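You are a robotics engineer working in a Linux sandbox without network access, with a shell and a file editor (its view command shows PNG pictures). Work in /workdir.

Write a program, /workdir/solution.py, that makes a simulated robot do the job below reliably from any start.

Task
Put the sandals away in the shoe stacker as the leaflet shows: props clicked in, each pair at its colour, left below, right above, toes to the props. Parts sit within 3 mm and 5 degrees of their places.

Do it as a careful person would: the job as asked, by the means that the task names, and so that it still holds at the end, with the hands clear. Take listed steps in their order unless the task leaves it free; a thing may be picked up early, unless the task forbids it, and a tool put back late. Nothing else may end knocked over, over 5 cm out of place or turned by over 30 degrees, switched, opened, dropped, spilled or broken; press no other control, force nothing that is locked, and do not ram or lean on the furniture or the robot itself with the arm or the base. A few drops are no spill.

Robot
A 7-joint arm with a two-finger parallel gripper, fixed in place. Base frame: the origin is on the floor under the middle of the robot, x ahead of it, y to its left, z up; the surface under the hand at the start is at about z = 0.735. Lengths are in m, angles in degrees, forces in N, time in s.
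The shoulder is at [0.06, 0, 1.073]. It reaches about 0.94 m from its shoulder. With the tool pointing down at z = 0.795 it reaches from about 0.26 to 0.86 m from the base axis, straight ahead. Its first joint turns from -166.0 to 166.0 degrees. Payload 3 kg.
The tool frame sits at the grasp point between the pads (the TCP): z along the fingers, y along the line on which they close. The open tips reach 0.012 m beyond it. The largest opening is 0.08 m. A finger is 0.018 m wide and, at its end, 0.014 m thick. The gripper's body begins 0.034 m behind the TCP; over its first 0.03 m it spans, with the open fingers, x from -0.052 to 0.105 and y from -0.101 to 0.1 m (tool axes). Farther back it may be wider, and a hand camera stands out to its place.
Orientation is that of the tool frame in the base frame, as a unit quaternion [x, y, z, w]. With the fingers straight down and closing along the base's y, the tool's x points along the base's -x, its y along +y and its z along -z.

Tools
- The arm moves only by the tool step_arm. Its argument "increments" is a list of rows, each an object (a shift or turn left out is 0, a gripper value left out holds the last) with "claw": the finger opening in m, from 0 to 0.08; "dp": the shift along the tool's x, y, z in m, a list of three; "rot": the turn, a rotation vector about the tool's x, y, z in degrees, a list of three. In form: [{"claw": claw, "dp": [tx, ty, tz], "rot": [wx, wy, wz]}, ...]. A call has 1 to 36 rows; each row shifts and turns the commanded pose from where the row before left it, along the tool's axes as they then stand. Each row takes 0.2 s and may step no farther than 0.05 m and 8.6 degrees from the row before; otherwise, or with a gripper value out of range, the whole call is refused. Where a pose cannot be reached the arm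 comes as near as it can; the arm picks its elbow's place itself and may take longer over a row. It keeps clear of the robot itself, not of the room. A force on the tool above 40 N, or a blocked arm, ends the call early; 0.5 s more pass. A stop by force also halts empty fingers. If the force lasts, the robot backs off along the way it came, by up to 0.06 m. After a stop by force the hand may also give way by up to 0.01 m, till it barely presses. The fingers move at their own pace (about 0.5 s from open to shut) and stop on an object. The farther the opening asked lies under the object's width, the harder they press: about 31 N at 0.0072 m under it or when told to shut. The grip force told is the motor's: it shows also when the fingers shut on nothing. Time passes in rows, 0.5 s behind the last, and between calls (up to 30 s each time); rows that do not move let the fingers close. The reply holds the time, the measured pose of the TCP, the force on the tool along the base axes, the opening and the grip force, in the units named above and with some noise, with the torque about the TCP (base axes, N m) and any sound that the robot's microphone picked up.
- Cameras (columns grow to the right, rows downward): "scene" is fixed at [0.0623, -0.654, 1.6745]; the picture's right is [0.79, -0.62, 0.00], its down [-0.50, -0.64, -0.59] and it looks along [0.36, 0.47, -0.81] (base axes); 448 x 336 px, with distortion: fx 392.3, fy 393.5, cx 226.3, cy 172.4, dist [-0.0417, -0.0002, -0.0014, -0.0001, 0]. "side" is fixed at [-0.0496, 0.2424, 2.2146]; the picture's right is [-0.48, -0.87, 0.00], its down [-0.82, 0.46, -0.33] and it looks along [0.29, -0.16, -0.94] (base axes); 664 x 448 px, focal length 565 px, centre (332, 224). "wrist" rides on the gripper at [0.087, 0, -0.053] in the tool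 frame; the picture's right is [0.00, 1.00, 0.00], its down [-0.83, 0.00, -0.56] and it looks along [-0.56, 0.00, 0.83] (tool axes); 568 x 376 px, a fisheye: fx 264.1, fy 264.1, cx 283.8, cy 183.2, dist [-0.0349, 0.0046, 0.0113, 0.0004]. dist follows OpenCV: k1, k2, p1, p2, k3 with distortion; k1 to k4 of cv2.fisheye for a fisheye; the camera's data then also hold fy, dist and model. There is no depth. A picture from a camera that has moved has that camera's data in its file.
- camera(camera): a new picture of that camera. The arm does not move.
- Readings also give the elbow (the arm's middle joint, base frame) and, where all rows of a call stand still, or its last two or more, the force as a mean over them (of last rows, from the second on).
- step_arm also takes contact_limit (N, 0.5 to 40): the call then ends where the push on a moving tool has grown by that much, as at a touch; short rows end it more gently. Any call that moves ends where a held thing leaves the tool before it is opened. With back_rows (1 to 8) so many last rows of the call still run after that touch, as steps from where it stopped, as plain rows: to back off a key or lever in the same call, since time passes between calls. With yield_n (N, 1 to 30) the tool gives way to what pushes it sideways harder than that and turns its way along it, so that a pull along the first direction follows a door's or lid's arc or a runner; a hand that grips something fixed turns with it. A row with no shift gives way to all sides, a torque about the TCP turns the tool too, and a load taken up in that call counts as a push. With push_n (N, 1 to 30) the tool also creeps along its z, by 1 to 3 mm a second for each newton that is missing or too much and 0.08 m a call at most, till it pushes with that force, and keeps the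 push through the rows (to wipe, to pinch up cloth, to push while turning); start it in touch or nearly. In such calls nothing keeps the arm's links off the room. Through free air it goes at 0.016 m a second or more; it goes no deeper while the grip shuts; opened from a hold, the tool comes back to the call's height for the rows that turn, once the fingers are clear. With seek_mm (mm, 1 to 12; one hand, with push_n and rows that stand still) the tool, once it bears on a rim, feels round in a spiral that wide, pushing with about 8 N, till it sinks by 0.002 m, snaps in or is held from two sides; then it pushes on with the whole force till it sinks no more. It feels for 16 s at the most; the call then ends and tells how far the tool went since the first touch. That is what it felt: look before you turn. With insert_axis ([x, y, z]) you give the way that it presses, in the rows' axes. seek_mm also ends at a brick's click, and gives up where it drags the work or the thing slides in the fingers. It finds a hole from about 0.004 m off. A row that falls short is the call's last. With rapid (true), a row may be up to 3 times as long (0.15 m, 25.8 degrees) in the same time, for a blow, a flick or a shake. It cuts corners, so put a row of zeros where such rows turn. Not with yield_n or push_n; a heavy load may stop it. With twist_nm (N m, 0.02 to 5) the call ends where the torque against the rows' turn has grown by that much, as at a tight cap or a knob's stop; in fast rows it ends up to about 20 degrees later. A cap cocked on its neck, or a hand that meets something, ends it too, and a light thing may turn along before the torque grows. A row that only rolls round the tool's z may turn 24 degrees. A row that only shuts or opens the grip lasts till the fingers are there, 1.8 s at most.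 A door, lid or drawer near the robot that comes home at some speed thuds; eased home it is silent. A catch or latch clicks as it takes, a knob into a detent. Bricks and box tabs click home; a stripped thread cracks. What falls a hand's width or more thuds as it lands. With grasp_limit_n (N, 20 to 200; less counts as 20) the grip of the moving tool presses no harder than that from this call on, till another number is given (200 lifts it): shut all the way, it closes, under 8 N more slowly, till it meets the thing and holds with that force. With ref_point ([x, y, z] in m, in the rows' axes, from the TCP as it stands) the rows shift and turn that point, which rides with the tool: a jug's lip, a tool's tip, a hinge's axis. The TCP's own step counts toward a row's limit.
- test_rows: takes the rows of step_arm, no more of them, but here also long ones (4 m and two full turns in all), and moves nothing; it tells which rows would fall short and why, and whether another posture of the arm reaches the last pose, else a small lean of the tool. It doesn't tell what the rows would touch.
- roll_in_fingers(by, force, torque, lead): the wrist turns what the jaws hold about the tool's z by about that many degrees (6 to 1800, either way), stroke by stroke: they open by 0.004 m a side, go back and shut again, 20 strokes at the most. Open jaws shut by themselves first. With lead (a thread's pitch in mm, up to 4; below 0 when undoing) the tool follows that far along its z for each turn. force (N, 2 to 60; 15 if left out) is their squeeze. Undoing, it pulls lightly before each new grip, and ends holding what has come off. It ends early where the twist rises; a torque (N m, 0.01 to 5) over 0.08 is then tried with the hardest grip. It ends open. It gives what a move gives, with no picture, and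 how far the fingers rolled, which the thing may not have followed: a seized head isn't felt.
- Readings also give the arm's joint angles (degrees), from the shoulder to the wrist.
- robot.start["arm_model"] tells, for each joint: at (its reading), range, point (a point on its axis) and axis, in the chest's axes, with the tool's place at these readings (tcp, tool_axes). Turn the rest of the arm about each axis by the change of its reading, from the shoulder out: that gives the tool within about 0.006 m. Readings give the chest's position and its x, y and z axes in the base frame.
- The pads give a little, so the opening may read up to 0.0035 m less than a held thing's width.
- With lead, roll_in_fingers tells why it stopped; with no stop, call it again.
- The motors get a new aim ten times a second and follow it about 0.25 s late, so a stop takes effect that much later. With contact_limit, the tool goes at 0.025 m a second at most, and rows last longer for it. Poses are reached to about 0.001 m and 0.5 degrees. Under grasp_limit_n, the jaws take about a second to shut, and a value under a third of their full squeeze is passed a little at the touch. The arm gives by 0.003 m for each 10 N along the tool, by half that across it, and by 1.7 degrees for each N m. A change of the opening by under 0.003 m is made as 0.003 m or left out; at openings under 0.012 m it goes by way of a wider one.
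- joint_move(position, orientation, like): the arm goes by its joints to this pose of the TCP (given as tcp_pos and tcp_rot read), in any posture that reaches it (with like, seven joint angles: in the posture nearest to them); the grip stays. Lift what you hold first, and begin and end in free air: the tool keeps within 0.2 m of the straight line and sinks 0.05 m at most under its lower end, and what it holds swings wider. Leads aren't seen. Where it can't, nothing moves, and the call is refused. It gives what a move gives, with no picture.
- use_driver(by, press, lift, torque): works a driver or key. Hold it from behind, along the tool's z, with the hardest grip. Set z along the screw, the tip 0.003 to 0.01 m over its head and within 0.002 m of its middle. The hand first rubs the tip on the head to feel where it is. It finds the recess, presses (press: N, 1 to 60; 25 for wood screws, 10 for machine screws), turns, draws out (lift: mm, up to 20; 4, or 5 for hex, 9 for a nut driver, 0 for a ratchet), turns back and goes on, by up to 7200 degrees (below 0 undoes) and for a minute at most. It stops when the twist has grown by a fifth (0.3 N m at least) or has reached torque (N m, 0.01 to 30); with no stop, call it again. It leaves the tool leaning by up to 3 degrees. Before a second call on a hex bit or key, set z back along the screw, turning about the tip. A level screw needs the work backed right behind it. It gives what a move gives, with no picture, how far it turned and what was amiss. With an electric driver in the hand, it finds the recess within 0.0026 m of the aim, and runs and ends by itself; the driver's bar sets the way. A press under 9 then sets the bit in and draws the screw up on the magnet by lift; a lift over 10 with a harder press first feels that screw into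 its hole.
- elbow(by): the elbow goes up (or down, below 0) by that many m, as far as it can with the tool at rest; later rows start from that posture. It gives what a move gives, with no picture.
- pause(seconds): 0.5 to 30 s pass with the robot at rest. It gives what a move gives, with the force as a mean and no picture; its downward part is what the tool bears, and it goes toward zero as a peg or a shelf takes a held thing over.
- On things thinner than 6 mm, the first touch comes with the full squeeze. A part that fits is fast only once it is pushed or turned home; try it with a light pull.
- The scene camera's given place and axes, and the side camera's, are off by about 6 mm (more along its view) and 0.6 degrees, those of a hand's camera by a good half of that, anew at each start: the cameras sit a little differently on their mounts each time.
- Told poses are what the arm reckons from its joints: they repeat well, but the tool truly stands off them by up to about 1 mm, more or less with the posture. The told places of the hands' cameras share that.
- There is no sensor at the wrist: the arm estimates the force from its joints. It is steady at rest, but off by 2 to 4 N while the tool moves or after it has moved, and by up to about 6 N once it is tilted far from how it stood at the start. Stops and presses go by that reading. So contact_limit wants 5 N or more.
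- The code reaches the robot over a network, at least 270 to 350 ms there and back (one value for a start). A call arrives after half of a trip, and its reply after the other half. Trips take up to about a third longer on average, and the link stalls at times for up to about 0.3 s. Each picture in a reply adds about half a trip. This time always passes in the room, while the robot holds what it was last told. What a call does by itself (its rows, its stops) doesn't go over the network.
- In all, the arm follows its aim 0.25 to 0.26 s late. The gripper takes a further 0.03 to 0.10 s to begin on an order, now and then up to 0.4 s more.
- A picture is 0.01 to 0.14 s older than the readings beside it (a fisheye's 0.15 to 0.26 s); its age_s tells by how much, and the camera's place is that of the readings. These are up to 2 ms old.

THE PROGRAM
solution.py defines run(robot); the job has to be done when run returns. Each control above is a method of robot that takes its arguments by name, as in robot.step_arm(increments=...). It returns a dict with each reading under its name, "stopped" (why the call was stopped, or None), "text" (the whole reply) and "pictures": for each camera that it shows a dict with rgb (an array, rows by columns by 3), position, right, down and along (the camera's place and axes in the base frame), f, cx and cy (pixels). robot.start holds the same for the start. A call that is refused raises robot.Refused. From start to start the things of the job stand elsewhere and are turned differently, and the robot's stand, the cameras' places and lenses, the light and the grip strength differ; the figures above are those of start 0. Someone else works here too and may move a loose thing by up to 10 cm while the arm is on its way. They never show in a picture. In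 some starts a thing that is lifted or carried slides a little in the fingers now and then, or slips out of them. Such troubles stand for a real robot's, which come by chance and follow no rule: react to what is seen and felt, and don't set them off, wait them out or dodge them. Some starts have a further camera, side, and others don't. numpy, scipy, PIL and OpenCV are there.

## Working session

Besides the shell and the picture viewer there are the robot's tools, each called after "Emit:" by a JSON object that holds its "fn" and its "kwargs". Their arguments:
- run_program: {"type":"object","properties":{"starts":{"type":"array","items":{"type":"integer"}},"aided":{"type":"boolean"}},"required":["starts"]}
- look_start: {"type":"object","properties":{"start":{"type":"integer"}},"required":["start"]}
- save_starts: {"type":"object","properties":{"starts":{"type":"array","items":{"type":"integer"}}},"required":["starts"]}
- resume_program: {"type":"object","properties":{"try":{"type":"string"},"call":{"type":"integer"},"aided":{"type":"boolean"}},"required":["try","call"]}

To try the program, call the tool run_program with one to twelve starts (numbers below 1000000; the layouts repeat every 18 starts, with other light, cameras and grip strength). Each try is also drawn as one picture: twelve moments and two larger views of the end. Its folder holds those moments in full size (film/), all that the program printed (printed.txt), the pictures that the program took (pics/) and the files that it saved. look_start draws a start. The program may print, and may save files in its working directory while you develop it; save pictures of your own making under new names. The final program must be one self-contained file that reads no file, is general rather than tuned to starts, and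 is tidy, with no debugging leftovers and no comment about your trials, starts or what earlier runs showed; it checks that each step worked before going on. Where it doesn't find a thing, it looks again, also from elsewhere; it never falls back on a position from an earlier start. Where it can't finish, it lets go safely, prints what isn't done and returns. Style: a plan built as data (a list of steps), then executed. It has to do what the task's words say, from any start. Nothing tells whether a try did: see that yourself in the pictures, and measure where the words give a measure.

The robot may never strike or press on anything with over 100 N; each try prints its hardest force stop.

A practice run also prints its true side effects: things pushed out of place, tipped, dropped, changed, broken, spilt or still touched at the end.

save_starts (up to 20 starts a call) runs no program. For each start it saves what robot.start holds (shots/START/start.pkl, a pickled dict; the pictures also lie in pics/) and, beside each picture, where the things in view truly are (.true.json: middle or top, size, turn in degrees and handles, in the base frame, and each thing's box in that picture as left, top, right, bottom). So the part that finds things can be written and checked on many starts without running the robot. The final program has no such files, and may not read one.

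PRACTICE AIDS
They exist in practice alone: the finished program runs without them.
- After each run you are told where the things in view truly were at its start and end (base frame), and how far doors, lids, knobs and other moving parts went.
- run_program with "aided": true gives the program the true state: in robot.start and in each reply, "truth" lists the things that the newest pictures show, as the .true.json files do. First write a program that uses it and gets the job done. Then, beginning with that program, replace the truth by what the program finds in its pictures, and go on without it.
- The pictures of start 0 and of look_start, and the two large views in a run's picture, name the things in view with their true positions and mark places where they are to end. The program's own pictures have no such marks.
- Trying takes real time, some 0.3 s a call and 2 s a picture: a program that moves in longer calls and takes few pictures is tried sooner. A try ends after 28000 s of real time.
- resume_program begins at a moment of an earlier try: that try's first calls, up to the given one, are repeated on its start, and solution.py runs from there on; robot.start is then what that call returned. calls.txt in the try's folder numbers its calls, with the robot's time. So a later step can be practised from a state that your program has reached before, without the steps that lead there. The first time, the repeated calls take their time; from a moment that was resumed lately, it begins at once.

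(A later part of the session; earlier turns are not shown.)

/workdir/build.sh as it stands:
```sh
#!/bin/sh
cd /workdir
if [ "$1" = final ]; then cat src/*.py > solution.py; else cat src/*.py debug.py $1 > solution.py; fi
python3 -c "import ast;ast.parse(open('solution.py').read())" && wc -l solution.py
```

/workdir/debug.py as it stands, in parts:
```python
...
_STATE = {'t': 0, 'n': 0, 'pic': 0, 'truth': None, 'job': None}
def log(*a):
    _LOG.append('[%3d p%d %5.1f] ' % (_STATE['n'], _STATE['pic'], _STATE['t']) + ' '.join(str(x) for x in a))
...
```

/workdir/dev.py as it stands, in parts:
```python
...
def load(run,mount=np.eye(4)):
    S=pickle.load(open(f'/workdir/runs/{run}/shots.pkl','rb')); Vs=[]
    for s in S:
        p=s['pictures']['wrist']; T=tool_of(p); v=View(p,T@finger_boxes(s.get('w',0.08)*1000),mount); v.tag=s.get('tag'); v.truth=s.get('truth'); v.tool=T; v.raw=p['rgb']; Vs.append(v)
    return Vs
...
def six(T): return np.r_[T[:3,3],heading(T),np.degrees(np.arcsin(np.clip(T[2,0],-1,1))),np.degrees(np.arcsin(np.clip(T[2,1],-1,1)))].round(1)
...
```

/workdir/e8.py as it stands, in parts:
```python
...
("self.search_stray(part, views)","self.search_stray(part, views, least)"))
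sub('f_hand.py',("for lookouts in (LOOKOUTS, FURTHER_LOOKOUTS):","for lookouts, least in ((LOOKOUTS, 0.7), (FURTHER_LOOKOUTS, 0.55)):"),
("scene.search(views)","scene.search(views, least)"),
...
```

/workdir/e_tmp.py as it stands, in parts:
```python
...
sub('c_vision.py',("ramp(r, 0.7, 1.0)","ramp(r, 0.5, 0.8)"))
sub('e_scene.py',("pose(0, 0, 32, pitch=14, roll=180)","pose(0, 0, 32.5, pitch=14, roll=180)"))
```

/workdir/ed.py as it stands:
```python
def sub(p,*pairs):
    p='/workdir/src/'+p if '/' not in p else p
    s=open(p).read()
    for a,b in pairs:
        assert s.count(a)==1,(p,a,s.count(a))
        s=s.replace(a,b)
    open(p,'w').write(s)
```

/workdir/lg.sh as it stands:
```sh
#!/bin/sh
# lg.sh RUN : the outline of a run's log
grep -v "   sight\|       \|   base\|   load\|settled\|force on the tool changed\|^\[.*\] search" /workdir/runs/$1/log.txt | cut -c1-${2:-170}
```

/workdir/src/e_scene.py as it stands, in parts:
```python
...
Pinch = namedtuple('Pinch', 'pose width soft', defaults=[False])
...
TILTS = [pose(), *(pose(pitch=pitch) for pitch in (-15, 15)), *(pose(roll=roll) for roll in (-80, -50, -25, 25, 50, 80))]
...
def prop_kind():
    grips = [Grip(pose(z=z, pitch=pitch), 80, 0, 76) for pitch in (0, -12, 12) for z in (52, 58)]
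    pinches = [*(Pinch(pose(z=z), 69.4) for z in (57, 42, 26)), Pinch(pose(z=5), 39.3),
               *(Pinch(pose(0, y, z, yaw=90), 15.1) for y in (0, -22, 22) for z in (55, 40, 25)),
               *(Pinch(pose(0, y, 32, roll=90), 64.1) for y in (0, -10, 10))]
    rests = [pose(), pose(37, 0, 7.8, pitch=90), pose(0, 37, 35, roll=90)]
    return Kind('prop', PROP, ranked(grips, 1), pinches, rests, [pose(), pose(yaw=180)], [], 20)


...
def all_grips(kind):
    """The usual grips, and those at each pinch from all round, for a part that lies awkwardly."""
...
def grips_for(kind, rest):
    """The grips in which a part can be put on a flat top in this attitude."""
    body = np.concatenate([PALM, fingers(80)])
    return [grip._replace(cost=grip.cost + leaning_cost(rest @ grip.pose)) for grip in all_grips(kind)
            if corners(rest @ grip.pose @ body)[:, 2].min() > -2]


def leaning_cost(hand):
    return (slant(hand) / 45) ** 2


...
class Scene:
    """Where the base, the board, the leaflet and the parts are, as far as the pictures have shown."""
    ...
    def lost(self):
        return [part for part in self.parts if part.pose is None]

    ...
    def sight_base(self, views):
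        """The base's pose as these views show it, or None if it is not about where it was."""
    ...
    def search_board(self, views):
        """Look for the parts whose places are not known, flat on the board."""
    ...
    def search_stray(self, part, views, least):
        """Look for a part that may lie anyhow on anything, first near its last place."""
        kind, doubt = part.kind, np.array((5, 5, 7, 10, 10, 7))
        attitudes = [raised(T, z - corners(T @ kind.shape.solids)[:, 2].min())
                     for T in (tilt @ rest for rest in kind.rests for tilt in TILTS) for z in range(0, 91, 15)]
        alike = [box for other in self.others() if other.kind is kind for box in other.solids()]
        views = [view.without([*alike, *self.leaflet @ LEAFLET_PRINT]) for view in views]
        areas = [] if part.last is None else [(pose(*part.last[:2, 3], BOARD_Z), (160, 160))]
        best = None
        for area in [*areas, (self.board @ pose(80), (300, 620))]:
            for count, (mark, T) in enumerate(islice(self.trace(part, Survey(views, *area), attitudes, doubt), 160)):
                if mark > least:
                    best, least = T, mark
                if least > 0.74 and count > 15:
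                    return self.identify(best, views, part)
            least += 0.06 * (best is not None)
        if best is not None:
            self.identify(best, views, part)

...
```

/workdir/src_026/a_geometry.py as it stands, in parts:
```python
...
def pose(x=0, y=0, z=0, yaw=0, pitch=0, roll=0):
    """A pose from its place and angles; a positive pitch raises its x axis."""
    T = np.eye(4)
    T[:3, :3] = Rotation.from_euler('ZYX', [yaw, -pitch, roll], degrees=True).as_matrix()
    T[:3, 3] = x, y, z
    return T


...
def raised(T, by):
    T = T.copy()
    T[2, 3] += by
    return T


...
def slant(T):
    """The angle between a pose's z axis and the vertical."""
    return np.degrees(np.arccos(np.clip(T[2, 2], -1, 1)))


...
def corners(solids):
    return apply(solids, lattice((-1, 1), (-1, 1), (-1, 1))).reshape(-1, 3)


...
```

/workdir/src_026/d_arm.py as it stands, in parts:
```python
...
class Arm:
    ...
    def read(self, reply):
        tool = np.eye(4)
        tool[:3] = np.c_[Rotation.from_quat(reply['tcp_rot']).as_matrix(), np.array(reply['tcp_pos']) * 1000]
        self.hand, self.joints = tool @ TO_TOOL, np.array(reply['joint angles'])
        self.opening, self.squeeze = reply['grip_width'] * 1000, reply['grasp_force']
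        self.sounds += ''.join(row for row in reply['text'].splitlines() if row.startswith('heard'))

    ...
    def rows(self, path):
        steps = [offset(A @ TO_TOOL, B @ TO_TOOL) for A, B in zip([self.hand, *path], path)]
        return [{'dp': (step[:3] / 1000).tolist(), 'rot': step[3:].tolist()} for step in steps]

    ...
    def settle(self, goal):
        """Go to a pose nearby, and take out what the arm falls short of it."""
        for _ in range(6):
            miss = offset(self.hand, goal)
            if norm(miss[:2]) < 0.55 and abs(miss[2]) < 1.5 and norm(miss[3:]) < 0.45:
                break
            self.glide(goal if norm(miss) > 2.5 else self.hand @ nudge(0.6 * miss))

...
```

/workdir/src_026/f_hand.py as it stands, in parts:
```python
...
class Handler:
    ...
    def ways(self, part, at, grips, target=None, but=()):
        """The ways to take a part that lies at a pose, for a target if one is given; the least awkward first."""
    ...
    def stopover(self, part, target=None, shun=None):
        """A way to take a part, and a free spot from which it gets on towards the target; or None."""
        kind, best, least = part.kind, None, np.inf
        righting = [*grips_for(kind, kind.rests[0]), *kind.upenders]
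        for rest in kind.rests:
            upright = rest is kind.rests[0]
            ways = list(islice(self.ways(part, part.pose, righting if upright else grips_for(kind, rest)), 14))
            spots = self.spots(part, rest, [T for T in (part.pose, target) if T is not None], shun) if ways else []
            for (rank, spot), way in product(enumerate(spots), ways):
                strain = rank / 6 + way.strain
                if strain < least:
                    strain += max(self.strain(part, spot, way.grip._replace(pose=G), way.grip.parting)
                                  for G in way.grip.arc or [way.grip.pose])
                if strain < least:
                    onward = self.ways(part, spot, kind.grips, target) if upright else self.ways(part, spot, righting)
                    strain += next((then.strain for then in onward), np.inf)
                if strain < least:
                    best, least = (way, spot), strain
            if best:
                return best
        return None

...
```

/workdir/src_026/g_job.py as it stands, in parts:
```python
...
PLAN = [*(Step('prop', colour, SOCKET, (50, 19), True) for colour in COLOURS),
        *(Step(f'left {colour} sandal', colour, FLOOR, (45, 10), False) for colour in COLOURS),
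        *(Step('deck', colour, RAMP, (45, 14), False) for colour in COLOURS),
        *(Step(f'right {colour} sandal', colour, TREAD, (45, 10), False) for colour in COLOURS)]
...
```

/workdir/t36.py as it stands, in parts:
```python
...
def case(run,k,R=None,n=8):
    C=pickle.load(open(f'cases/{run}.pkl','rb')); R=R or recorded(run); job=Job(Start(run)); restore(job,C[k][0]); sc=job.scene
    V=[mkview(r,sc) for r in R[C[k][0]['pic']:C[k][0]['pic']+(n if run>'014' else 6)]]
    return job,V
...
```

```bash
cd /workdir && export OMP_NUM_THREADS=1 && grep -h "] board" runs/019*/log.txt runs/024*/log.txt | sed 's/.*board True//' | head -30; cat > t52.py <<'E'
from t36 import *
run='026_start204'; k=2
job,V=case(run,k,n=11); sc=job.scene; sc.sight_base(V)
for p,(T,i,c,last) in zip(sc.parts,pickle.load(open(f'cases/{run}_{k}.parts','rb'))): p.pose=T
p=[p for p in sc.parts if slant(p.pose)>100][0]
def show(grips):
    for w in islice(job.ways(p,p.pose,grips),12):
        print('%.1f'%w.strain,six(w.grip.pose),w.grip.opening,six(inv(sc.base)@w.at@w.grip.pose),'slant %.0f'%slant(w.at@w.grip.pose))
show(all_grips(p.kind))
print('more'); k2=p.kind._replace(pinches=[Pinch(pose(z=2),39.3),*(Pinch(pose(z=z),69.4) for z in (18,22,34,50))],grips=[]); show(all_grips(k2))
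E
python3 t52.py
```

```text
 [-49.    0.6 -14.5   0.1  -0.    0. ] [146.4  30.3 -22.8  -1.7   0.1   0.1]
 [-49.    0.5 -14.5   0.1  -0.    0. ] [143.6  -9.8 -22.1  -0.1   0.2  -0. ]
 [-48.8   0.3 -14.6   0.1  -0.    0. ] [175.2  76.1 -22.2  -1.1   0.1   0.1]
 [-49.2   0.5 -14.5   0.   -0.   -0. ] [193.3  -4.3 -22.   11.    0.    0.1]
 [-48.9   0.3 -14.5   0.    0.    0. ] [187.  -29.1 -21.6   6.9   0.    0.1]
 [-48.8   0.  -14.5   0.    0.    0. ] [188.6 -35.1 -21.4   0.3   0.1   0.1]
 [-48.7   0.2 -14.5   0.   -0.    0. ] [176.4  31.  -21.3  -7.7  -0.1   0.2]
 [-49.    0.3 -14.5   0.   -0.    0. ] [161.6  71.9 -22.   -1.4  -0.1   0.1]
 [-48.6  -0.  -14.5  -0.    0.    0. ] [160.5 -90.3 -21.8   4.6   0.1   0.1]
 [-48.6   0.2 -14.5   0.   -0.    0. ] [195.3  32.1 -22.2 -13.2   0.    0.1]
 [-48.9   0.6 -14.5   0.   -0.    0. ] [158.7  80.8 -21.9  -3.8  -0.1   0.1]
 [-49.1   0.8 -14.6   0.   -0.1  -0. ] [170.5  53.  -22.6   5.1   0.    0.1]
 [-49.    0.2 -14.5   0.1  -0.    0. ] [177.5  30.8 -22.1  -7.9  -0.1   0.1]
 [-49.1   0.3 -14.5   0.   -0.    0. ] [162.5  71.9 -22.7  -1.5   0.    0.1]
 [-48.6   0.1 -14.5  -0.   -0.    0. ] [160.7 -90.2 -21.6   4.4   0.1   0. ]
 [-49.    0.6 -14.5   0.1   0.    0. ] [195.4  32.  -22.2 -13.2   0.1   0.1]
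 [-48.9   0.4 -14.5   0.   -0.   -0. ] [159.6  81.  -22.2  -4.2  -0.   -0.1]
 [-48.8   0.3 -14.5   0.   -0.    0. ] [169.9  53.1 -21.6   5.2  -0.    0.1]
 [-49.    0.3 -14.5   0.   -0.    0. ] [181.3 -42.7 -21.7   6.7   0.    0.1]
 [-49.    0.3 -14.5   0.   -0.    0. ] [185.1 -31.8 -22.2  -6.    0.2   0.1]
 [-48.9   0.2 -14.5   0.   -0.    0. ] [190.6  30.6 -21.6  -5.9  -0.1   0.1]
 [-48.9   0.8 -14.5  -0.   -0.    0. ] [169.9  27.7 -21.8  -6.   -0.    0.1]
 [-49.    0.2 -14.5   0.   -0.    0. ] [195.2  18.9 -22.2  -1.7   0.1   0.1]
 [-49.3   0.5 -14.5   0.   -0.   -0. ] [154.8  17.9 -22.4   1.6   0.1   0. ]
6.9 [-4.4  0.  -1.7 -0.  33.8  0. ] 57.3 [115.8  14.5  29.3  27.3  23.2  -0.1] slant 23
6.9 [  4.4  -0.   -1.7 180.   33.8   0. ] 57.3 [115.8  14.5  29.3  27.3  23.2  -0.1] slant 23
8.0 [  3.1   0.   -2.4  -0.  -22.5   0. ] 57.3 [ 114.6   13.9   28.5 -152.7  -34.5    0.1] slant 34
8.0 [ -3.1   0.   -2.4 180.  -22.5   0. ] 57.3 [ 114.6   13.9   28.5 -152.7  -34.5    0.1] slant 34
8.4 [-4.4  0.  -1.7 -0.  33.8  0. ] 47.3 [115.8  14.5  29.3  27.3  23.2  -0.1] slant 23
8.4 [  4.4  -0.   -1.7 180.   33.8   0. ] 47.3 [115.8  14.5  29.3  27.3  23.2  -0.1] slant 23
8.4 [  4.4   0.   -1.7  -0.  -33.8   0. ] 57.3 [ 115.8   14.5   29.3 -152.7  -23.2    0.1] slant 23
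8.4 [ -4.4   0.   -1.7 180.  -33.8   0. ] 57.3 [ 115.8   14.5   29.3 -152.7  -23.2    0.1] slant 23
9.5 [  3.1   0.   -2.4  -0.  -22.5   0. ] 47.3 [ 114.6   13.9   28.5 -152.7  -34.5    0.1] slant 34
9.5 [ -3.1   0.   -2.4 180.  -22.5   0. ] 47.3 [ 114.6   13.9   28.5 -152.7  -34.5    0.1] slant 34
9.9 [  4.4   0.   -1.7  -0.  -33.8   0. ] 47.3 [ 115.8   14.5   29.3 -152.7  -23.2    0.1] slant 23
9.9 [ -4.4   0.   -1.7 180.  -33.8   0. ] 47.3 [ 115.8   14.5   29.3 -152.7  -23.2    0.1] slant 23
more
5.0 [-2.   0.   1.6 -0.  78.8  0. ] 57.3 [117.1  15.1  25.4  27.3 -21.8  -0.1] slant 22
5.0 [  2.   -0.    1.6 180.   78.8   0. ] 57.3 [117.1  15.1  25.4  27.3 -21.8  -0.1] slant 22
5.7 [-6.7  0.  -2.4 -0.  56.2  0. ] 57.3 [116.3  14.8  31.6  27.3   0.7  -0.1] slant 1
5.7 [  6.7  -0.   -2.4 180.   56.2  -0. ] 57.3 [116.3  14.8  31.6  27.3   0.7  -0.1] slant 1
5.8 [-7.4  0.  -1.1 -0.  67.5  0. ] 57.3 [117.7  15.5  31.4  27.3 -10.5  -0.1] slant 11
5.8 [  7.4  -0.   -1.1 180.   67.5   0. ] 57.3 [117.7  15.5  31.4  27.3 -10.5  -0.1] slant 11
5.9 [-5.7  0.  -3.7 -0.  45.   0. ] 57.3 [114.9  14.   31.4  27.3  12.   -0.1] slant 12
5.9 [  5.7  -0.   -3.7 180.   45.    0. ] 57.3 [114.9  14.   31.4  27.3  12.   -0.1] slant 12
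6.0 [-7.8  0.   0.4 -0.  78.8  0. ] 57.3 [119.   16.2  31.   27.3 -21.8  -0.1] slant 22
6.0 [  7.8  -0.    0.4 180.   78.8   0. ] 57.3 [119.   16.2  31.   27.3 -21.8  -0.1] slant 22
6.5 [-2.   0.   1.6 -0.  78.8  0. ] 47.3 [117.1  15.1  25.4  27.3 -21.8  -0.1] slant 22
6.5 [  2.   -0.    1.6 180.   78.8   0. ] 47.3 [117.1  15.1  25.4  27.3 -21.8  -0.1] slant 22
```

```bash
cd /workdir && cat resume.py; echo ----; cat stress_props.py; echo ----; cat stress.py; sed -n 85,96p runs/026_start204/calls.txt
```

```text
# ======== development only: the props are in already
def _props_in(sc, r, *a):
    for part, step in zip(sc.parts[:3], PLAN[:3]):
        part.pose, part.seated, part.clicked = sc.base @ _STATE['job'].place(step), step, True
_hook(Scene, 'find_board_and_leaflet', _props_in)
_search = Scene.search
def _search2(sc, views, least):
    if len(sc.others()) == 3: sc.search_board(views)
    _search(sc, views, least)
Scene.search = _search2
----

# ======== development only: drops props on purpose, to exercise the recovery
MOST_MISHAPS = 12
del PLAN[3:]
_follow = Arm.follow
def _drop_follow(self, path):
    if 'rng' not in _STATE:
        _STATE['rng'] = np.random.default_rng(int(self.robot.start['pictures']['wrist']['rgb'].sum())); _STATE['dropped'] = set()
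    rng, job = _STATE['rng'], _STATE['job']
    if self.holding and len(path) >= 9 and id(job.held) not in _STATE['dropped'] and (path[-1][2, 3] - self.hand[2, 3] > 20 or rng.random() < 0.15):
        k = int(rng.integers(2, min(9, len(path)))); rows = self.rows(path)[:k + 2]; rows[k]['claw'] = 0.08; _STATE['dropped'].add(id(job.held))
        log('DROP', job.held.kind.name, 'row', k, 'of', len(path), _six(inv(job.scene.base) @ path[k] @ job.load))
        self.holding = False; self.send(rows); self.holding = True
        raise Trouble('it slipped out of the fingers')
    return _follow(self, path)
Arm.follow = _drop_follow
def _tilts(h, *a):
    seen = {}
    for v in _STATE.pop('truths', []):
        for t in v: seen[t['name'], tuple(np.round(t['centre'], 2))] = t
    for t in seen.values():
        if t['tilt'] > 3 and 'prop' in t['name']: log('TILTED', t['name'], t['tilt'], apply(inv(h.scene.base), np.array([t['centre']]) * 1000)[0], t['yaw'], t['foot_top_z'])
_hook(Handler, 'look', lambda h, v: _STATE.setdefault('truths', []).append(_STATE['truth'] or []))
_hook(Handler, 'survey', _tilts, lambda h: _STATE.pop('truths', None))
----

# ======== development only: drops on purpose, to exercise the recovery
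_P, _MAXDROPS = 0.4, 6
MOST_MISHAPS = 10
_follow = Arm.follow
def _drop_follow(self, path):
    if 'rng' not in _STATE:
        _STATE['rng'] = np.random.default_rng(int(self.robot.start['pictures']['wrist']['rgb'].sum())); _STATE['drops'] = 0
    rng, job = _STATE['rng'], _STATE['job']
    if self.holding and len(path) >= 12 and _STATE['drops'] < _MAXDROPS and rng.random() < _P * (0.5 if job.held.kind.name == 'prop' else 1):
        k = int(rng.integers(3, len(path))); rows = self.rows(path)[:k + 2]; rows[k]['claw'] = 0.08; _STATE['drops'] += 1
        log('DROP', job.held.kind.name, 'row', k, 'of', len(path), _six(inv(job.scene.base) @ path[k] @ job.load))
        self.holding = False; self.send(rows); self.holding = True
        raise Trouble('it slipped out of the fingers')
    return _follow(self, path)
Arm.follow = _drop_follow
def _tilts(h, *a):
    seen = {}
    for v in _STATE.pop('truths', []):
        for t in v: seen[t['name'], tuple(np.round(t['centre'], 2))] = t
    for t in seen.values():
        if t['tilt'] > 3 and not 11 < t['tilt'] < 15: log('TILTED', t['name'], t['tilt'], apply(inv(h.scene.base), np.array([t['centre']]) * 1000)[0], t['yaw'], t['foot_top_z'])
_hook(Handler, 'look', lambda h, v: _STATE.setdefault('truths', []).append(_STATE['truth'] or []))
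_hook(Handler, 'survey', _tilts, lambda h: _STATE.pop('truths', None))
85 168.2 s step_arm
86 168.6 s test_rows
87 173.2 s step_arm
88 175.1 s pause
89 176.9 s pause
90 178.7 s pause
91 180.1 s step_arm
92 181.6 s step_arm
93 182.0 s test_rows
94 185.8 s step_arm
95 186.1 s camera
96 186.7 s test_rows
```

```bash
cd /workdir && export OMP_NUM_THREADS=1 && python3 - <<'E'
from ed import sub
sub('e_scene.py',("Pinch(pose(z=5), 39.3)","Pinch(pose(z=2.5), 39.3)"),
 ("""        attitudes = [raised(T, z - corners(T @ kind.shape.solids)[:, 2].min())
                     for T in (tilt @ rest for rest in kind.rests for tilt in TILTS) for z in range(0, 91, 15)]
""","""        attitudes = [raised(grounded(kind.shape, tilt @ rest), z)
                     for rest in kind.rests for tilt in TILTS for z in range(0, 91, 15)]
"""),
 ("""def leaning_cost(hand):""","""def grounded(shape, T):
    \"\"\"The pose in which a shape with this attitude just touches the ground over the origin.\"\"\"
    points = corners(T @ shape.solids)
    return pose(*-points[:, :2].mean(0), -points[:, 2].min()) @ T


def leaning_cost(hand):"""))
sub('f_hand.py',
 ('''gets on towards the target; or None."""
''','''gets on towards the target; or None.

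        A part that cannot be put down in any attitude in which it rests is put down as it lies, and left to settle.
        """
'''),
 ("""        righting = [*grips_for(kind, kind.rests[0]), *kind.upenders]
        for rest in kind.rests:
""","""        righting, as_it_lies = [*grips_for(kind, kind.rests[0]), *kind.upenders], grounded(kind.shape, part.pose)
        for rest in (*kind.rests, as_it_lies):
"""),
 ("""                if strain < least:
                    onward =""","""                if strain < least and rest is not as_it_lies:
                    onward ="""))
E
cat > res204.py <<'E'

# ======== development only
del PLAN[3:]
_find = Scene.find_board_and_leaflet
def _f(sc, views):
    r = _find(sc, views); sc.search_board(views)
    for p in sc.lost(): p.last = sc.base @ pose(100, 0, 52)
    return r
Scene.find_board_and_leaflet = _f
E
./build.sh res204.py; cat >> t52.py <<'E'
t=time.process_time(); f=job.stopover(p); print(f and (f[0].strain,six(f[0].grip.pose),f[0].grip.opening,six(inv(sc.base)@f[0].at@f[0].grip.pose),six(inv(sc.base)@f[1])),time.process_time()-t)
E
python3 t52.py | tail -1
```

```text
1718 solution.py
(np.float64(6.025346921240429), array([  7.8,  -0. ,   0.9, 180. ,  78.8,   0. ]), 57.3, array([119.4,  16.4,  30.7,  27.3, -21.8,  -0.1]), array([  32.4, -292.7,   -6.7,  120. ,   90. ,    0. ])) 16.822748708
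```

Emit:
{"fn": "resume_program", "kwargs": {"try": "026_start204", "call": 92, "aided": true}}

```text
start 204: the program ran to its end; ended at 537 s after 178 calls; force stops 0; side effects: none; picture: runs/027_start204/film.png
truly, at the start (base frame, m): red beach sandal middle [0.612, -0.342, 0.763], turned 57.0 degrees; stacker deck middle [0.547, 0.308, 0.753], turned -90.0 degrees; red beach sandal middle [0.515, 0.503, 0.763], turned -88.0 degrees; yellow beach sandal middle [0.369, 0.432, 0.763], turned 85.0 degrees; stacker deck middle [0.367, 0.132, 0.753], turned -180.0 degrees; yellow beach sandal middle [0.364, -0.303, 0.763], turned -144.0 degrees; blue beach sandal middle [0.612, 0.45, 0.763], turned -88.0 degrees; stacker deck middle [0.547, -0.124, 0.753], turned -90.0 degrees; blue beach sandal middle [0.497, -0.266, 0.763], turned 91.0 degrees; deck prop middle [0.367, 0.304, 0.78], turned 0.0 degrees; deck prop middle [0.367, -0.043, 0.78], turned 0.0 degrees; deck prop middle [0.367, -0.118, 0.78], turned 0.0 degrees; stacker base middle [0.547, 0.092, 0.763], turned -90.0 degrees; grey work board middle [0.497, 0.092, 0.739], turned -90.0 degrees; stacker leaflet middle [0.832, 0.075, 0.868], turned -84.0 degrees
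truly, at the end (base frame, m): red beach sandal middle [0.612, -0.342, 0.763], turned 57.0 degrees; stacker deck middle [0.547, 0.308, 0.753], turned -90.0 degrees; red beach sandal middle [0.515, 0.503, 0.763], turned -88.0 degrees; yellow beach sandal middle [0.369, 0.432, 0.763], turned 85.0 degrees; stacker deck middle [0.367, 0.132, 0.753], turned -180.0 degrees; yellow beach sandal middle [0.364, -0.303, 0.763], turned -144.0 degrees; blue beach sandal middle [0.612, 0.45, 0.763], turned -88.0 degrees; stacker deck middle [0.547, -0.124, 0.753], turned -90.0 degrees; blue beach sandal middle [0.497, -0.266, 0.763], turned 91.0 degrees; deck prop middle [0.648, 0.194, 0.795], turned -90.0 degrees; deck prop middle [0.648, 0.094, 0.795], turned 90.0 degrees; deck prop middle [0.649, -0.006, 0.795], turned 90.0 degrees; stacker base middle [0.548, 0.094, 0.763], turned -90.0 degrees; grey work board middle [0.497, 0.092, 0.739], turned -90.0 degrees
calls 178 pics 39 time 536.5
```

```bash
cd /workdir && ./lg.sh 027_start204 170 | cut -c1-200
```

```text
[  0 p0   0.0] SURVEY
[  4 p1 187.8] find_base True (array([544.7,  87.2, 757.5,  -0. ,  -0. ,   0. ]), 'err [-2.3 -4.8  0.5] yaw -0.0 tilt 0.0/0') 0.5s
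[ 28 p9 224.8] calibrate True [1.0, 1.87, -1.02, 0.01, 0.55, 0.18] [544.9  92.7 757.8  -0.    0.    0. ] err [-2.1  0.7  0.8] yaw -0.0 tilt 0.0/0
[ 28 p9 224.8] colours True [108.7 102.1  87.6] {'red': 100, 'yellow': 0, 'blue': -100}
[ 28 p9 224.8] board True [-49.1   0.4 -14.5   0.   -0.   -0. ] [186.8 -29.  -21.7   6.9  -0.    0.1]
[ 28 p9 224.8] STEP prop yellow
[ 28 p9 224.8] stopover prop (array([  7.8,  -0. ,   0.9, 180. ,  78.8,   0. ]), array([  52.4, -292.5,   -6.7,  120. ,   90. ,    0. ])) 15.3s
[ 28 p9 224.8]  approach prop [ 114.7   14.    25.  -152.7   56.8    0.3] grip [  7.8  -0.    0.9 180.   78.8   0. ] lean 22 57.3 strain 6.0
[ 36 p10 269.3]  picked [-1.4 -0.4 -0.2 -0.3  0.2 -0.1] w 39.1 f 34.2 [ 23.  47. -14.  91.   4.  65. -18.]
[ 36 p10 269.3]  setting down prop 
[ 46 p12 285.1]  set down
[ 46 p12 285.1] STEP prop yellow
[ 46 p12 285.1] stopover prop (array([  7.8,   0. ,  58.6,  -0. , -78.8,   0. ]), array([  50.9, -274.6,  -14.5,   90. ,   -0. ,    0. ])) 4.6s
[ 46 p12 285.1]  approach prop [  52.1 -294.3   -6.1  119.2   89.6    0.3] grip [  7.8   0.   58.6  -0.  -78.8   0. ] lean 11 80 strain 16.0
[ 49 p13 297.6] stopover prop (array([  8.,   0.,  42.,  -0., -90.,   0.]), array([  69.4, -267.5,   -6.7,   60. ,   90. ,    0. ])) 50.5s
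[ 49 p13 297.6]  approach prop [  51.3 -294.    -6.   119.1   89.5   -0.2] grip [  8.   0.  42.  -0. -90.   0.] lean 1 80 strain 5.1
[ 57 p14 339.8]  picked [0.1 0.3 0.4 0.1 0.3 0.1] w 69.3 f 33.8 [ -31.   40.    8.  112.  -11.   30. -135.]
[ 57 p14 339.8]  setting down prop 
[ 67 p16 353.6]  set down
[ 67 p16 353.6] STEP prop yellow
[ 67 p16 353.6] stopover prop (array([  7.8,   0. ,  58.6,  -0. , -78.8,   0. ]), array([  70.9, -274.6,  -14.5,   90. ,   -0. ,    0. ])) 2.8s
[ 67 p16 353.6]  approach prop [  69.6 -267.7   -6.7   59.9   89.5    0.4] grip [  7.8   0.   58.6  -0.  -78.8   0. ] lean 11 80 strain 14.1
[ 75 p17 368.5]  picked [-0.2  0.4  0.8  0.1  0.2 -0.1] w 69.6 f 33.9 [ -33.   36.    8.  120.   16.   25. -100.]
[ 75 p17 368.5]  setting down prop 
[ 85 p19 384.4]  set down
[ 85 p19 384.4] STEP prop yellow
[ 85 p19 384.4]  approach prop [  71.4 -274.8  -14.5   90.    -0.    -0.1] grip [ 0.  0. 52. -0.  0.  0.] lean 0 80 strain 0.0
[ 93 p20 398.6]  picked [-0.4 -0.3  0.2 -0.   0.1 -0.2] w 69.6 f 33.8 [ -22.   32.    3.  119.   -5.   29. -104.]
[ 93 p20 398.6]  drawn in [  70.9 -274.7  -14.7   89.8   -0.5   -0.2] left to turn -90 [ -22.   32.    3.  119.   -5.   29. -104.]
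[100 p22 408.9]  lined up [-0.4 -0.4 19.2 -0.  -0.3 -0.1] [ 13.  29.  -4. 117.   3.  34.   7.]
[102 p22 414.5]    >> step_arm ['heard: snap'] F [-9.5, -2.0, 24.8]
[102 p22 414.5]  click True True [ 0.6 -0.1 -0.7  0.2 -0.   0. ]
[106 p23 419.2]  INSPECT prop yellow True [-0.  0.  0.  0.  0. -0.]
[106 p23 419.2] STEP prop red
[106 p23 419.2]  approach prop [-178.8  211.4  -14.5  -90.5    0.     0.3] grip [ 0.  0. 58. -0.  0.  0.] lean 0 80 strain 0.2
[114 p24 434.2]  picked [ 0.2 -0.7  0.2  0.   0.3  0.2] w 69.3 f 34.1 [ 30.  16.  13. 149. -13.  17. -36.]
[116 p24 438.1]  drawn in [-138.3  213.1   -3.5    0.2   -0.     0.4] left to turn -0 [ 42.  16.  -1. 144.   2.  20.  39.]
[126 p26 450.3]  lined up [ 0.2  0.3 18.8 -0.2  0.  -0.3] [ 26.  32.  -8. 112.   7.  37.  15.]
[128 p26 456.0]    >> step_arm ['heard: snap'] F [-9.0, 0.2, 24.0]
[128 p26 456.0]  click True True [ 0.7 -0.  -0.4  0.1  0.   0.1]
[132 p27 460.9]  INSPECT prop red True [-0.  0.  0.  0.  0.  0.]
[132 p27 460.9] STEP prop blue
[132 p27 460.9]  approach prop [-181.7 -211.2  -14.9   89.    -0.2    0.3] grip [  0.   0.  58.  -0. -12.   0.] lean 12 80 strain 0.6
[140 p28 476.0]  picked [-0.8 -0.4 -0.4  0.1  0.   0.4] w 69.6 f 34.0 [ 11.   7. -28. 162.  45.  22.  29.]
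[142 p28 480.1]  drawn in [-140.6 -210.    -3.4   -0.    -0.4   -0.1] left to turn 0 [ 15.  10. -31. 154.   3.  30. -20.]
[148 p30 488.2]  lined up [-3.7  0.2 19.2 -0.1 -0.   0.2] [ 19.  33. -21. 109.  14.  52. -11.]
[150 p30 493.9]    >> step_arm ['heard: snap'] F [-3.9, 0.8, 25.9]
[150 p30 493.9]  click True True [ 0.7  0.2 -0.1  0.  -0.3 -0.2]
[154 p31 498.6]  INSPECT prop blue True [ 0. -0.  0.  0.  0. -0.]
[154 p31 498.6] SURVEY
[178 p39 536.5] END cpu 126
```

```bash
cd /workdir && python3 - <<'E'
s=open('stress_props.py').read()
a=s.index("    if self.holding and len(path) >= 9"); b=s.index("        log('DROP'")
s=s[:a]+"""    if self.holding and len(path) >= 9 and len(_STATE['dropped']) < 3 and (inv(job.scene.base) @ path[-1] @ job.load)[0, 3] > 95 and abs((inv(job.scene.base) @ path[-1])[1, 3]) < 120 and rng.random() < 0.7:
        k = int(rng.integers(len(path) - 5, len(path))); rows = self.rows(path)[:k + 2]; rows[k]['claw'] = 0.08; _STATE['dropped'].add(_STATE['n'])
"""+s[b:]
open('stress_far.py','w').write(s)
E
./build.sh stress_far.py
```

```text
1733 solution.py
```

Emit:
{"fn": "run_program", "kwargs": {"starts": [220,221,223,226,229,232], "aided": true}}

```text
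start 220: the program ran to its end; ended at 757 s after 357 calls; force stops 0; side effects: none; picture: runs/028_start220/film.png
truly, at the start (base frame, m): red beach sandal middle [0.732, 0.302, 0.763], turned -136.0 degrees; stacker deck middle [0.275, 0.64, 0.753], turned -45.0 degrees; red beach sandal middle [0.139, 0.705, 0.763], turned -42.0 degrees; yellow beach sandal middle [-0.013, 0.672, 0.763], turned -1.0 degrees; stacker deck middle [0.272, 0.388, 0.753], turned -135.0 degrees; yellow beach sandal middle [0.608, 0.078, 0.763], turned 158.0 degrees; blue beach sandal middle [0.22, 0.786, 0.763], turned -43.0 degrees; stacker deck middle [0.581, 0.334, 0.753], turned -45.0 degrees; blue beach sandal middle [0.645, 0.199, 0.763], turned 136.0 degrees; deck prop middle [0.151, 0.51, 0.78], turned 45.0 degrees; deck prop middle [0.396, 0.264, 0.78], turned 45.0 degrees; deck prop middle [0.449, 0.211, 0.78], turned 45.0 degrees; grey work board middle [0.392, 0.452, 0.739], turned -45.0 degrees; stacker base middle [0.428, 0.487, 0.763], turned -45.0 degrees
truly, at the end (base frame, m): red beach sandal middle [0.732, 0.302, 0.763], turned -136.0 degrees; stacker deck middle [0.275, 0.64, 0.753], turned -45.0 degrees; red beach sandal middle [0.139, 0.705, 0.763], turned -42.0 degrees; yellow beach sandal middle [-0.013, 0.672, 0.763], turned -1.0 degrees; stacker deck middle [0.272, 0.388, 0.753], turned -135.0 degrees; yellow beach sandal middle [0.608, 0.078, 0.763], turned 158.0 degrees; blue beach sandal middle [0.22, 0.786, 0.763], turned -43.0 degrees; stacker deck middle [0.581, 0.334, 0.753], turned -45.0 degrees; blue beach sandal middle [0.645, 0.199, 0.763], turned 136.0 degrees; deck prop middle [0.429, 0.628, 0.795], turned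 -46.0 degrees; deck prop middle [0.588, 0.523, 0.762], turned -45.0 degrees; deck prop middle [0.499, 0.557, 0.795], turned 135.0 degrees; stacker base middle [0.428, 0.487, 0.763], turned -45.0 degrees; grey work board middle [0.392, 0.452, 0.739], turned -45.0 degrees
Looking again: it slipped out of the fingers
Looking again: it slipped out of the fingers
Looking again: the prop is not where it was
Looking again: it slipped out of the fingers
Looking again: the hand cannot get at the prop
Looking again: the hand cannot get at the prop
Not done: the prop in the blue bay
calls 357 pics 85 time 756.9

start 221: the program ran to its end; ended at 1087 s after 510 calls; force stops 0; side effects: none; picture: runs/028_start221/film.png
truly, at the start (base frame, m): red beach sandal middle [0.62, -0.324, 0.763], turned -99.0 degrees; stacker deck middle [0.547, 0.258, 0.753], turned -90.0 degrees; red beach sandal middle [0.486, 0.37, 0.763], turned 32.0 degrees; yellow beach sandal middle [0.34, 0.462, 0.763], turned 96.0 degrees; stacker deck middle [0.366, 0.098, 0.753], turned 5.0 degrees; yellow beach sandal middle [0.398, -0.35, 0.763], turned 82.0 degrees; blue beach sandal middle [0.627, 0.381, 0.763], turned 90.0 degrees; stacker deck middle [0.547, -0.174, 0.753], turned -90.0 degrees; blue beach sandal middle [0.497, -0.316, 0.763], turned 91.0 degrees; deck prop middle [0.367, 0.254, 0.78], turned 0.0 degrees; deck prop middle [0.367, -0.093, 0.78], turned 0.0 degrees; deck prop middle [0.367, -0.168, 0.78], turned 0.0 degrees; stacker base middle [0.547, 0.042, 0.763], turned -90.0 degrees; grey work board middle [0.497, 0.042, 0.739], turned -90.0 degrees
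truly, at the end (base frame, m): red beach sandal middle [0.62, -0.324, 0.763], turned -99.0 degrees; stacker deck middle [0.547, 0.258, 0.753], turned -90.0 degrees; red beach sandal middle [0.486, 0.37, 0.763], turned 32.0 degrees; yellow beach sandal middle [0.34, 0.462, 0.763], turned 96.0 degrees; stacker deck middle [0.366, 0.098, 0.753], turned 5.0 degrees; yellow beach sandal middle [0.398, -0.35, 0.763], turned 82.0 degrees; blue beach sandal middle [0.627, 0.381, 0.763], turned 90.0 degrees; stacker deck middle [0.547, -0.174, 0.753], turned -90.0 degrees; blue beach sandal middle [0.497, -0.316, 0.763], turned 91.0 degrees; deck prop middle [0.648, 0.044, 0.795], turned -90.0 degrees; deck prop middle [0.648, -0.056, 0.795], turned -90.0 degrees; deck prop middle [0.647, 0.144, 0.795], turned 90.0 degrees; stacker base middle [0.548, 0.043, 0.763], turned -90.0 degrees; grey work board middle [0.497, 0.042, 0.739], turned -90.0 degrees
Looking again: it slipped out of the fingers
Looking again: there is no clear way within reach
Looking again: it slipped out of the fingers
Looking again: it slipped out of the fingers
Looking again: it slipped out of the fingers
Looking again: the fingers met something at the prop
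calls 510 pics 113 time 1086.1

start 223: the program ran to its end; ended at 308 s after 166 calls; force stops 0; side effects: none; picture: runs/028_start223/film.png
truly, at the start (base frame, m): red beach sandal middle [0.612, -0.266, 0.763], turned 94.0 degrees; stacker deck middle [0.547, 0.308, 0.753], turned -90.0 degrees; red beach sandal middle [0.503, 0.527, 0.763], turned 101.0 degrees; yellow beach sandal middle [0.39, 0.533, 0.763], turned 81.0 degrees; stacker deck middle [0.371, 0.158, 0.753], turned -7.0 degrees; yellow beach sandal middle [0.382, -0.266, 0.763], turned 88.0 degrees; blue beach sandal middle [0.612, 0.45, 0.763], turned -88.0 degrees; stacker deck middle [0.547, -0.124, 0.753], turned -90.0 degrees; blue beach sandal middle [0.497, -0.266, 0.763], turned 91.0 degrees; deck prop middle [0.367, 0.304, 0.78], turned 0.0 degrees; deck prop middle [0.367, -0.043, 0.78], turned 0.0 degrees; deck prop middle [0.367, -0.118, 0.78], turned 0.0 degrees; stacker base middle [0.547, 0.092, 0.763], turned -90.0 degrees; grey work board middle [0.497, 0.092, 0.739], turned -90.0 degrees; stacker leaflet middle [0.834, 0.057, 0.868], turned -90.0 degrees
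truly, at the end (base frame, m): red beach sandal middle [0.612, -0.266, 0.763], turned 94.0 degrees; stacker deck middle [0.547, 0.308, 0.753], turned -90.0 degrees; red beach sandal middle [0.503, 0.527, 0.763], turned 101.0 degrees; yellow beach sandal middle [0.39, 0.533, 0.763], turned 81.0 degrees; stacker deck middle [0.371, 0.158, 0.753], turned -7.0 degrees; yellow beach sandal middle [0.382, -0.266, 0.763], turned 88.0 degrees; blue beach sandal middle [0.612, 0.45, 0.763], turned -88.0 degrees; stacker deck middle [0.547, -0.124, 0.753], turned -90.0 degrees; blue beach sandal middle [0.497, -0.266, 0.763], turned 91.0 degrees; deck prop middle [0.648, 0.194, 0.795], turned -90.0 degrees; deck prop middle [0.649, 0.094, 0.795], turned -90.0 degrees; deck prop middle [0.649, -0.006, 0.795], turned 91.0 degrees; stacker base middle [0.549, 0.094, 0.763], turned -90.0 degrees; grey work board middle [0.497, 0.092, 0.739], turned -90.0 degrees
Looking again: it slipped out of the fingers
calls 166 pics 41 time 307.8

start 226: the program ran to its end; ended at 1188 s after 497 calls; force stops 0; side effects: none; picture: runs/028_start226/film.png
truly, at the start (base frame, m): red beach sandal middle [0.666, 0.248, 0.763], turned 130.0 degrees; stacker deck middle [0.204, 0.64, 0.753], turned -45.0 degrees; red beach sandal middle [0.069, 0.705, 0.763], turned -42.0 degrees; yellow beach sandal middle [-0.013, 0.623, 0.763], turned -47.0 degrees; stacker deck middle [0.202, 0.388, 0.753], turned -135.0 degrees; yellow beach sandal middle [0.559, 0.098, 0.763], turned -41.0 degrees; blue beach sandal middle [0.222, 0.845, 0.759], turned -23.0 degrees; stacker deck middle [0.51, 0.334, 0.753], turned -45.0 degrees; blue beach sandal middle [0.575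, 0.199, 0.763], turned 136.0 degrees; deck prop middle [0.08, 0.51, 0.78], turned 45.0 degrees; deck prop middle [0.325, 0.264, 0.78], turned 45.0 degrees; deck prop middle [0.378, 0.211, 0.78], turned 45.0 degrees
truly, at the end (base frame, m): red beach sandal middle [0.666, 0.248, 0.763], turned 130.0 degrees; stacker deck middle [0.204, 0.64, 0.753], turned -45.0 degrees; red beach sandal middle [0.069, 0.705, 0.763], turned -42.0 degrees; yellow beach sandal middle [-0.013, 0.623, 0.763], turned -47.0 degrees; stacker deck middle [0.202, 0.388, 0.753], turned -135.0 degrees; yellow beach sandal middle [0.559, 0.098, 0.763], turned -41.0 degrees; blue beach sandal middle [0.222, 0.845, 0.759], turned -23.0 degrees; stacker deck middle [0.51, 0.335, 0.753], turned -45.0 degrees; blue beach sandal middle [0.575, 0.199, 0.763], turned 136.0 degrees; deck prop middle [0.359, 0.627, 0.794], turned -45.0 degrees; deck prop middle [0.43, 0.556, 0.795], turned -45.0 degrees; deck prop middle [0.467, 0.612, 0.775], turned -77.0 degrees
Looking again: it slipped out of the fingers
Looking again: it slipped out of the fingers
Looking again: the prop is not where it was
Looking again: it slipped out of the fingers
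Looking again: there is no clear way within reach
Looking again: no prop is to be seen
Looking again: no prop is to be seen
Not done: the prop in the blue bay
calls 497 pics 125 time 1187.7

start 229: the program ran to its end; ended at 1011 s after 477 calls; force stops 0; side effects: none; picture: runs/028_start229/film.png
truly, at the start (base frame, m): red beach sandal middle [0.692, 0.287, 0.763], turned 10.0 degrees; stacker deck middle [0.24, 0.605, 0.753], turned -45.0 degrees; red beach sandal middle [0.104, 0.67, 0.763], turned -42.0 degrees; yellow beach sandal middle [-0.003, 0.615, 0.763], turned 134.0 degrees; stacker deck middle [0.237, 0.353, 0.753], turned -135.0 degrees; yellow beach sandal middle [0.529, 0.082, 0.763], turned 133.0 degrees; blue beach sandal middle [0.185, 0.751, 0.763], turned -43.0 degrees; stacker deck middle [0.545, 0.299, 0.753], turned -45.0 degrees; blue beach sandal middle [0.61, 0.163, 0.763], turned 136.0 degrees; deck prop middle [0.115, 0.474, 0.78], turned 45.0 degrees; deck prop middle [0.361, 0.229, 0.78], turned 45.0 degrees; deck prop middle [0.414, 0.176, 0.78], turned 45.0 degrees; stacker base middle [0.392, 0.452, 0.763], turned -45.0 degrees; grey work board middle [0.357, 0.416, 0.739], turned -45.0 degrees
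truly, at the end (base frame, m): red beach sandal middle [0.692, 0.287, 0.763], turned 10.0 degrees; stacker deck middle [0.24, 0.605, 0.753], turned -45.0 degrees; red beach sandal middle [0.104, 0.67, 0.763], turned -42.0 degrees; yellow beach sandal middle [-0.003, 0.615, 0.763], turned 134.0 degrees; stacker deck middle [0.237, 0.353, 0.753], turned -135.0 degrees; yellow beach sandal middle [0.529, 0.082, 0.763], turned 133.0 degrees; blue beach sandal middle [0.185, 0.751, 0.763], turned -43.0 degrees; stacker deck middle [0.545, 0.299, 0.753], turned -45.0 degrees; blue beach sandal middle [0.61, 0.163, 0.763], turned 136.0 degrees; deck prop middle [0.395, 0.592, 0.795], turned -46.0 degrees; deck prop middle [0.465, 0.52, 0.795], turned -45.0 degrees; deck prop middle [0.536, 0.449, 0.795], turned 135.0 degrees; stacker base middle [0.394, 0.45, 0.763], turned -45.0 degrees; grey work board middle [0.357, 0.417, 0.739], turned -45.0 degrees
Looking again: it slipped out of the fingers
Looking again: it slipped out of the fingers
Looking again: it slipped out of the fingers
Looking again: it slipped out of the fingers
Looking again: the prop is not where it was
calls 477 pics 114 time 1010.2

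start 232: the program ran to its end; ended at 647 s after 318 calls; force stops 0; side effects: none; picture: runs/028_start232/film.png
truly, at the start (base frame, m): red beach sandal middle [0.793, 0.084, 0.763], turned 92.0 degrees; stacker deck middle [0.275, 0.499, 0.753], turned -45.0 degrees; red beach sandal middle [0.163, 0.589, 0.763], turned 147.0 degrees; yellow beach sandal middle [0.024, 0.557, 0.763], turned -40.0 degrees; stacker deck middle [0.272, 0.247, 0.753], turned -135.0 degrees; yellow beach sandal middle [0.564, -0.024, 0.763], turned 133.0 degrees; blue beach sandal middle [0.268, 0.675, 0.763], turned -77.0 degrees; stacker deck middle [0.581, 0.193, 0.753], turned -45.0 degrees; blue beach sandal middle [0.645, 0.057, 0.763], turned 136.0 degrees; deck prop middle [0.151, 0.368, 0.78], turned 45.0 degrees; deck prop middle [0.396, 0.123, 0.78], turned 45.0 degrees; deck prop middle [0.449, 0.07, 0.78], turned 45.0 degrees; stacker base middle [0.428, 0.346, 0.763], turned -45.0 degrees; grey work board middle [0.392, 0.31, 0.739], turned -45.0 degrees
truly, at the end (base frame, m): red beach sandal middle [0.793, 0.084, 0.763], turned 92.0 degrees; stacker deck middle [0.275, 0.499, 0.753], turned -45.0 degrees; red beach sandal middle [0.163, 0.589, 0.763], turned 147.0 degrees; yellow beach sandal middle [0.024, 0.557, 0.763], turned -40.0 degrees; stacker deck middle [0.272, 0.247, 0.753], turned -135.0 degrees; yellow beach sandal middle [0.564, -0.024, 0.763], turned 133.0 degrees; blue beach sandal middle [0.268, 0.675, 0.763], turned -77.0 degrees; stacker deck middle [0.581, 0.193, 0.753], turned -45.0 degrees; blue beach sandal middle [0.645, 0.057, 0.763], turned 136.0 degrees; deck prop middle [0.431, 0.485, 0.794], turned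 -46.0 degrees; deck prop middle [0.501, 0.414, 0.795], turned -46.0 degrees; deck prop middle [0.571, 0.342, 0.795], turned -46.0 degrees; stacker base middle [0.43, 0.344, 0.763], turned -45.0 degrees; grey work board middle [0.393, 0.31, 0.739], turned -45.0 degrees
Looking again: it slipped out of the fingers
Looking again: it slipped out of the fingers
Looking again: it slipped out of the fingers
calls 317 pics 74 time 646.5
```

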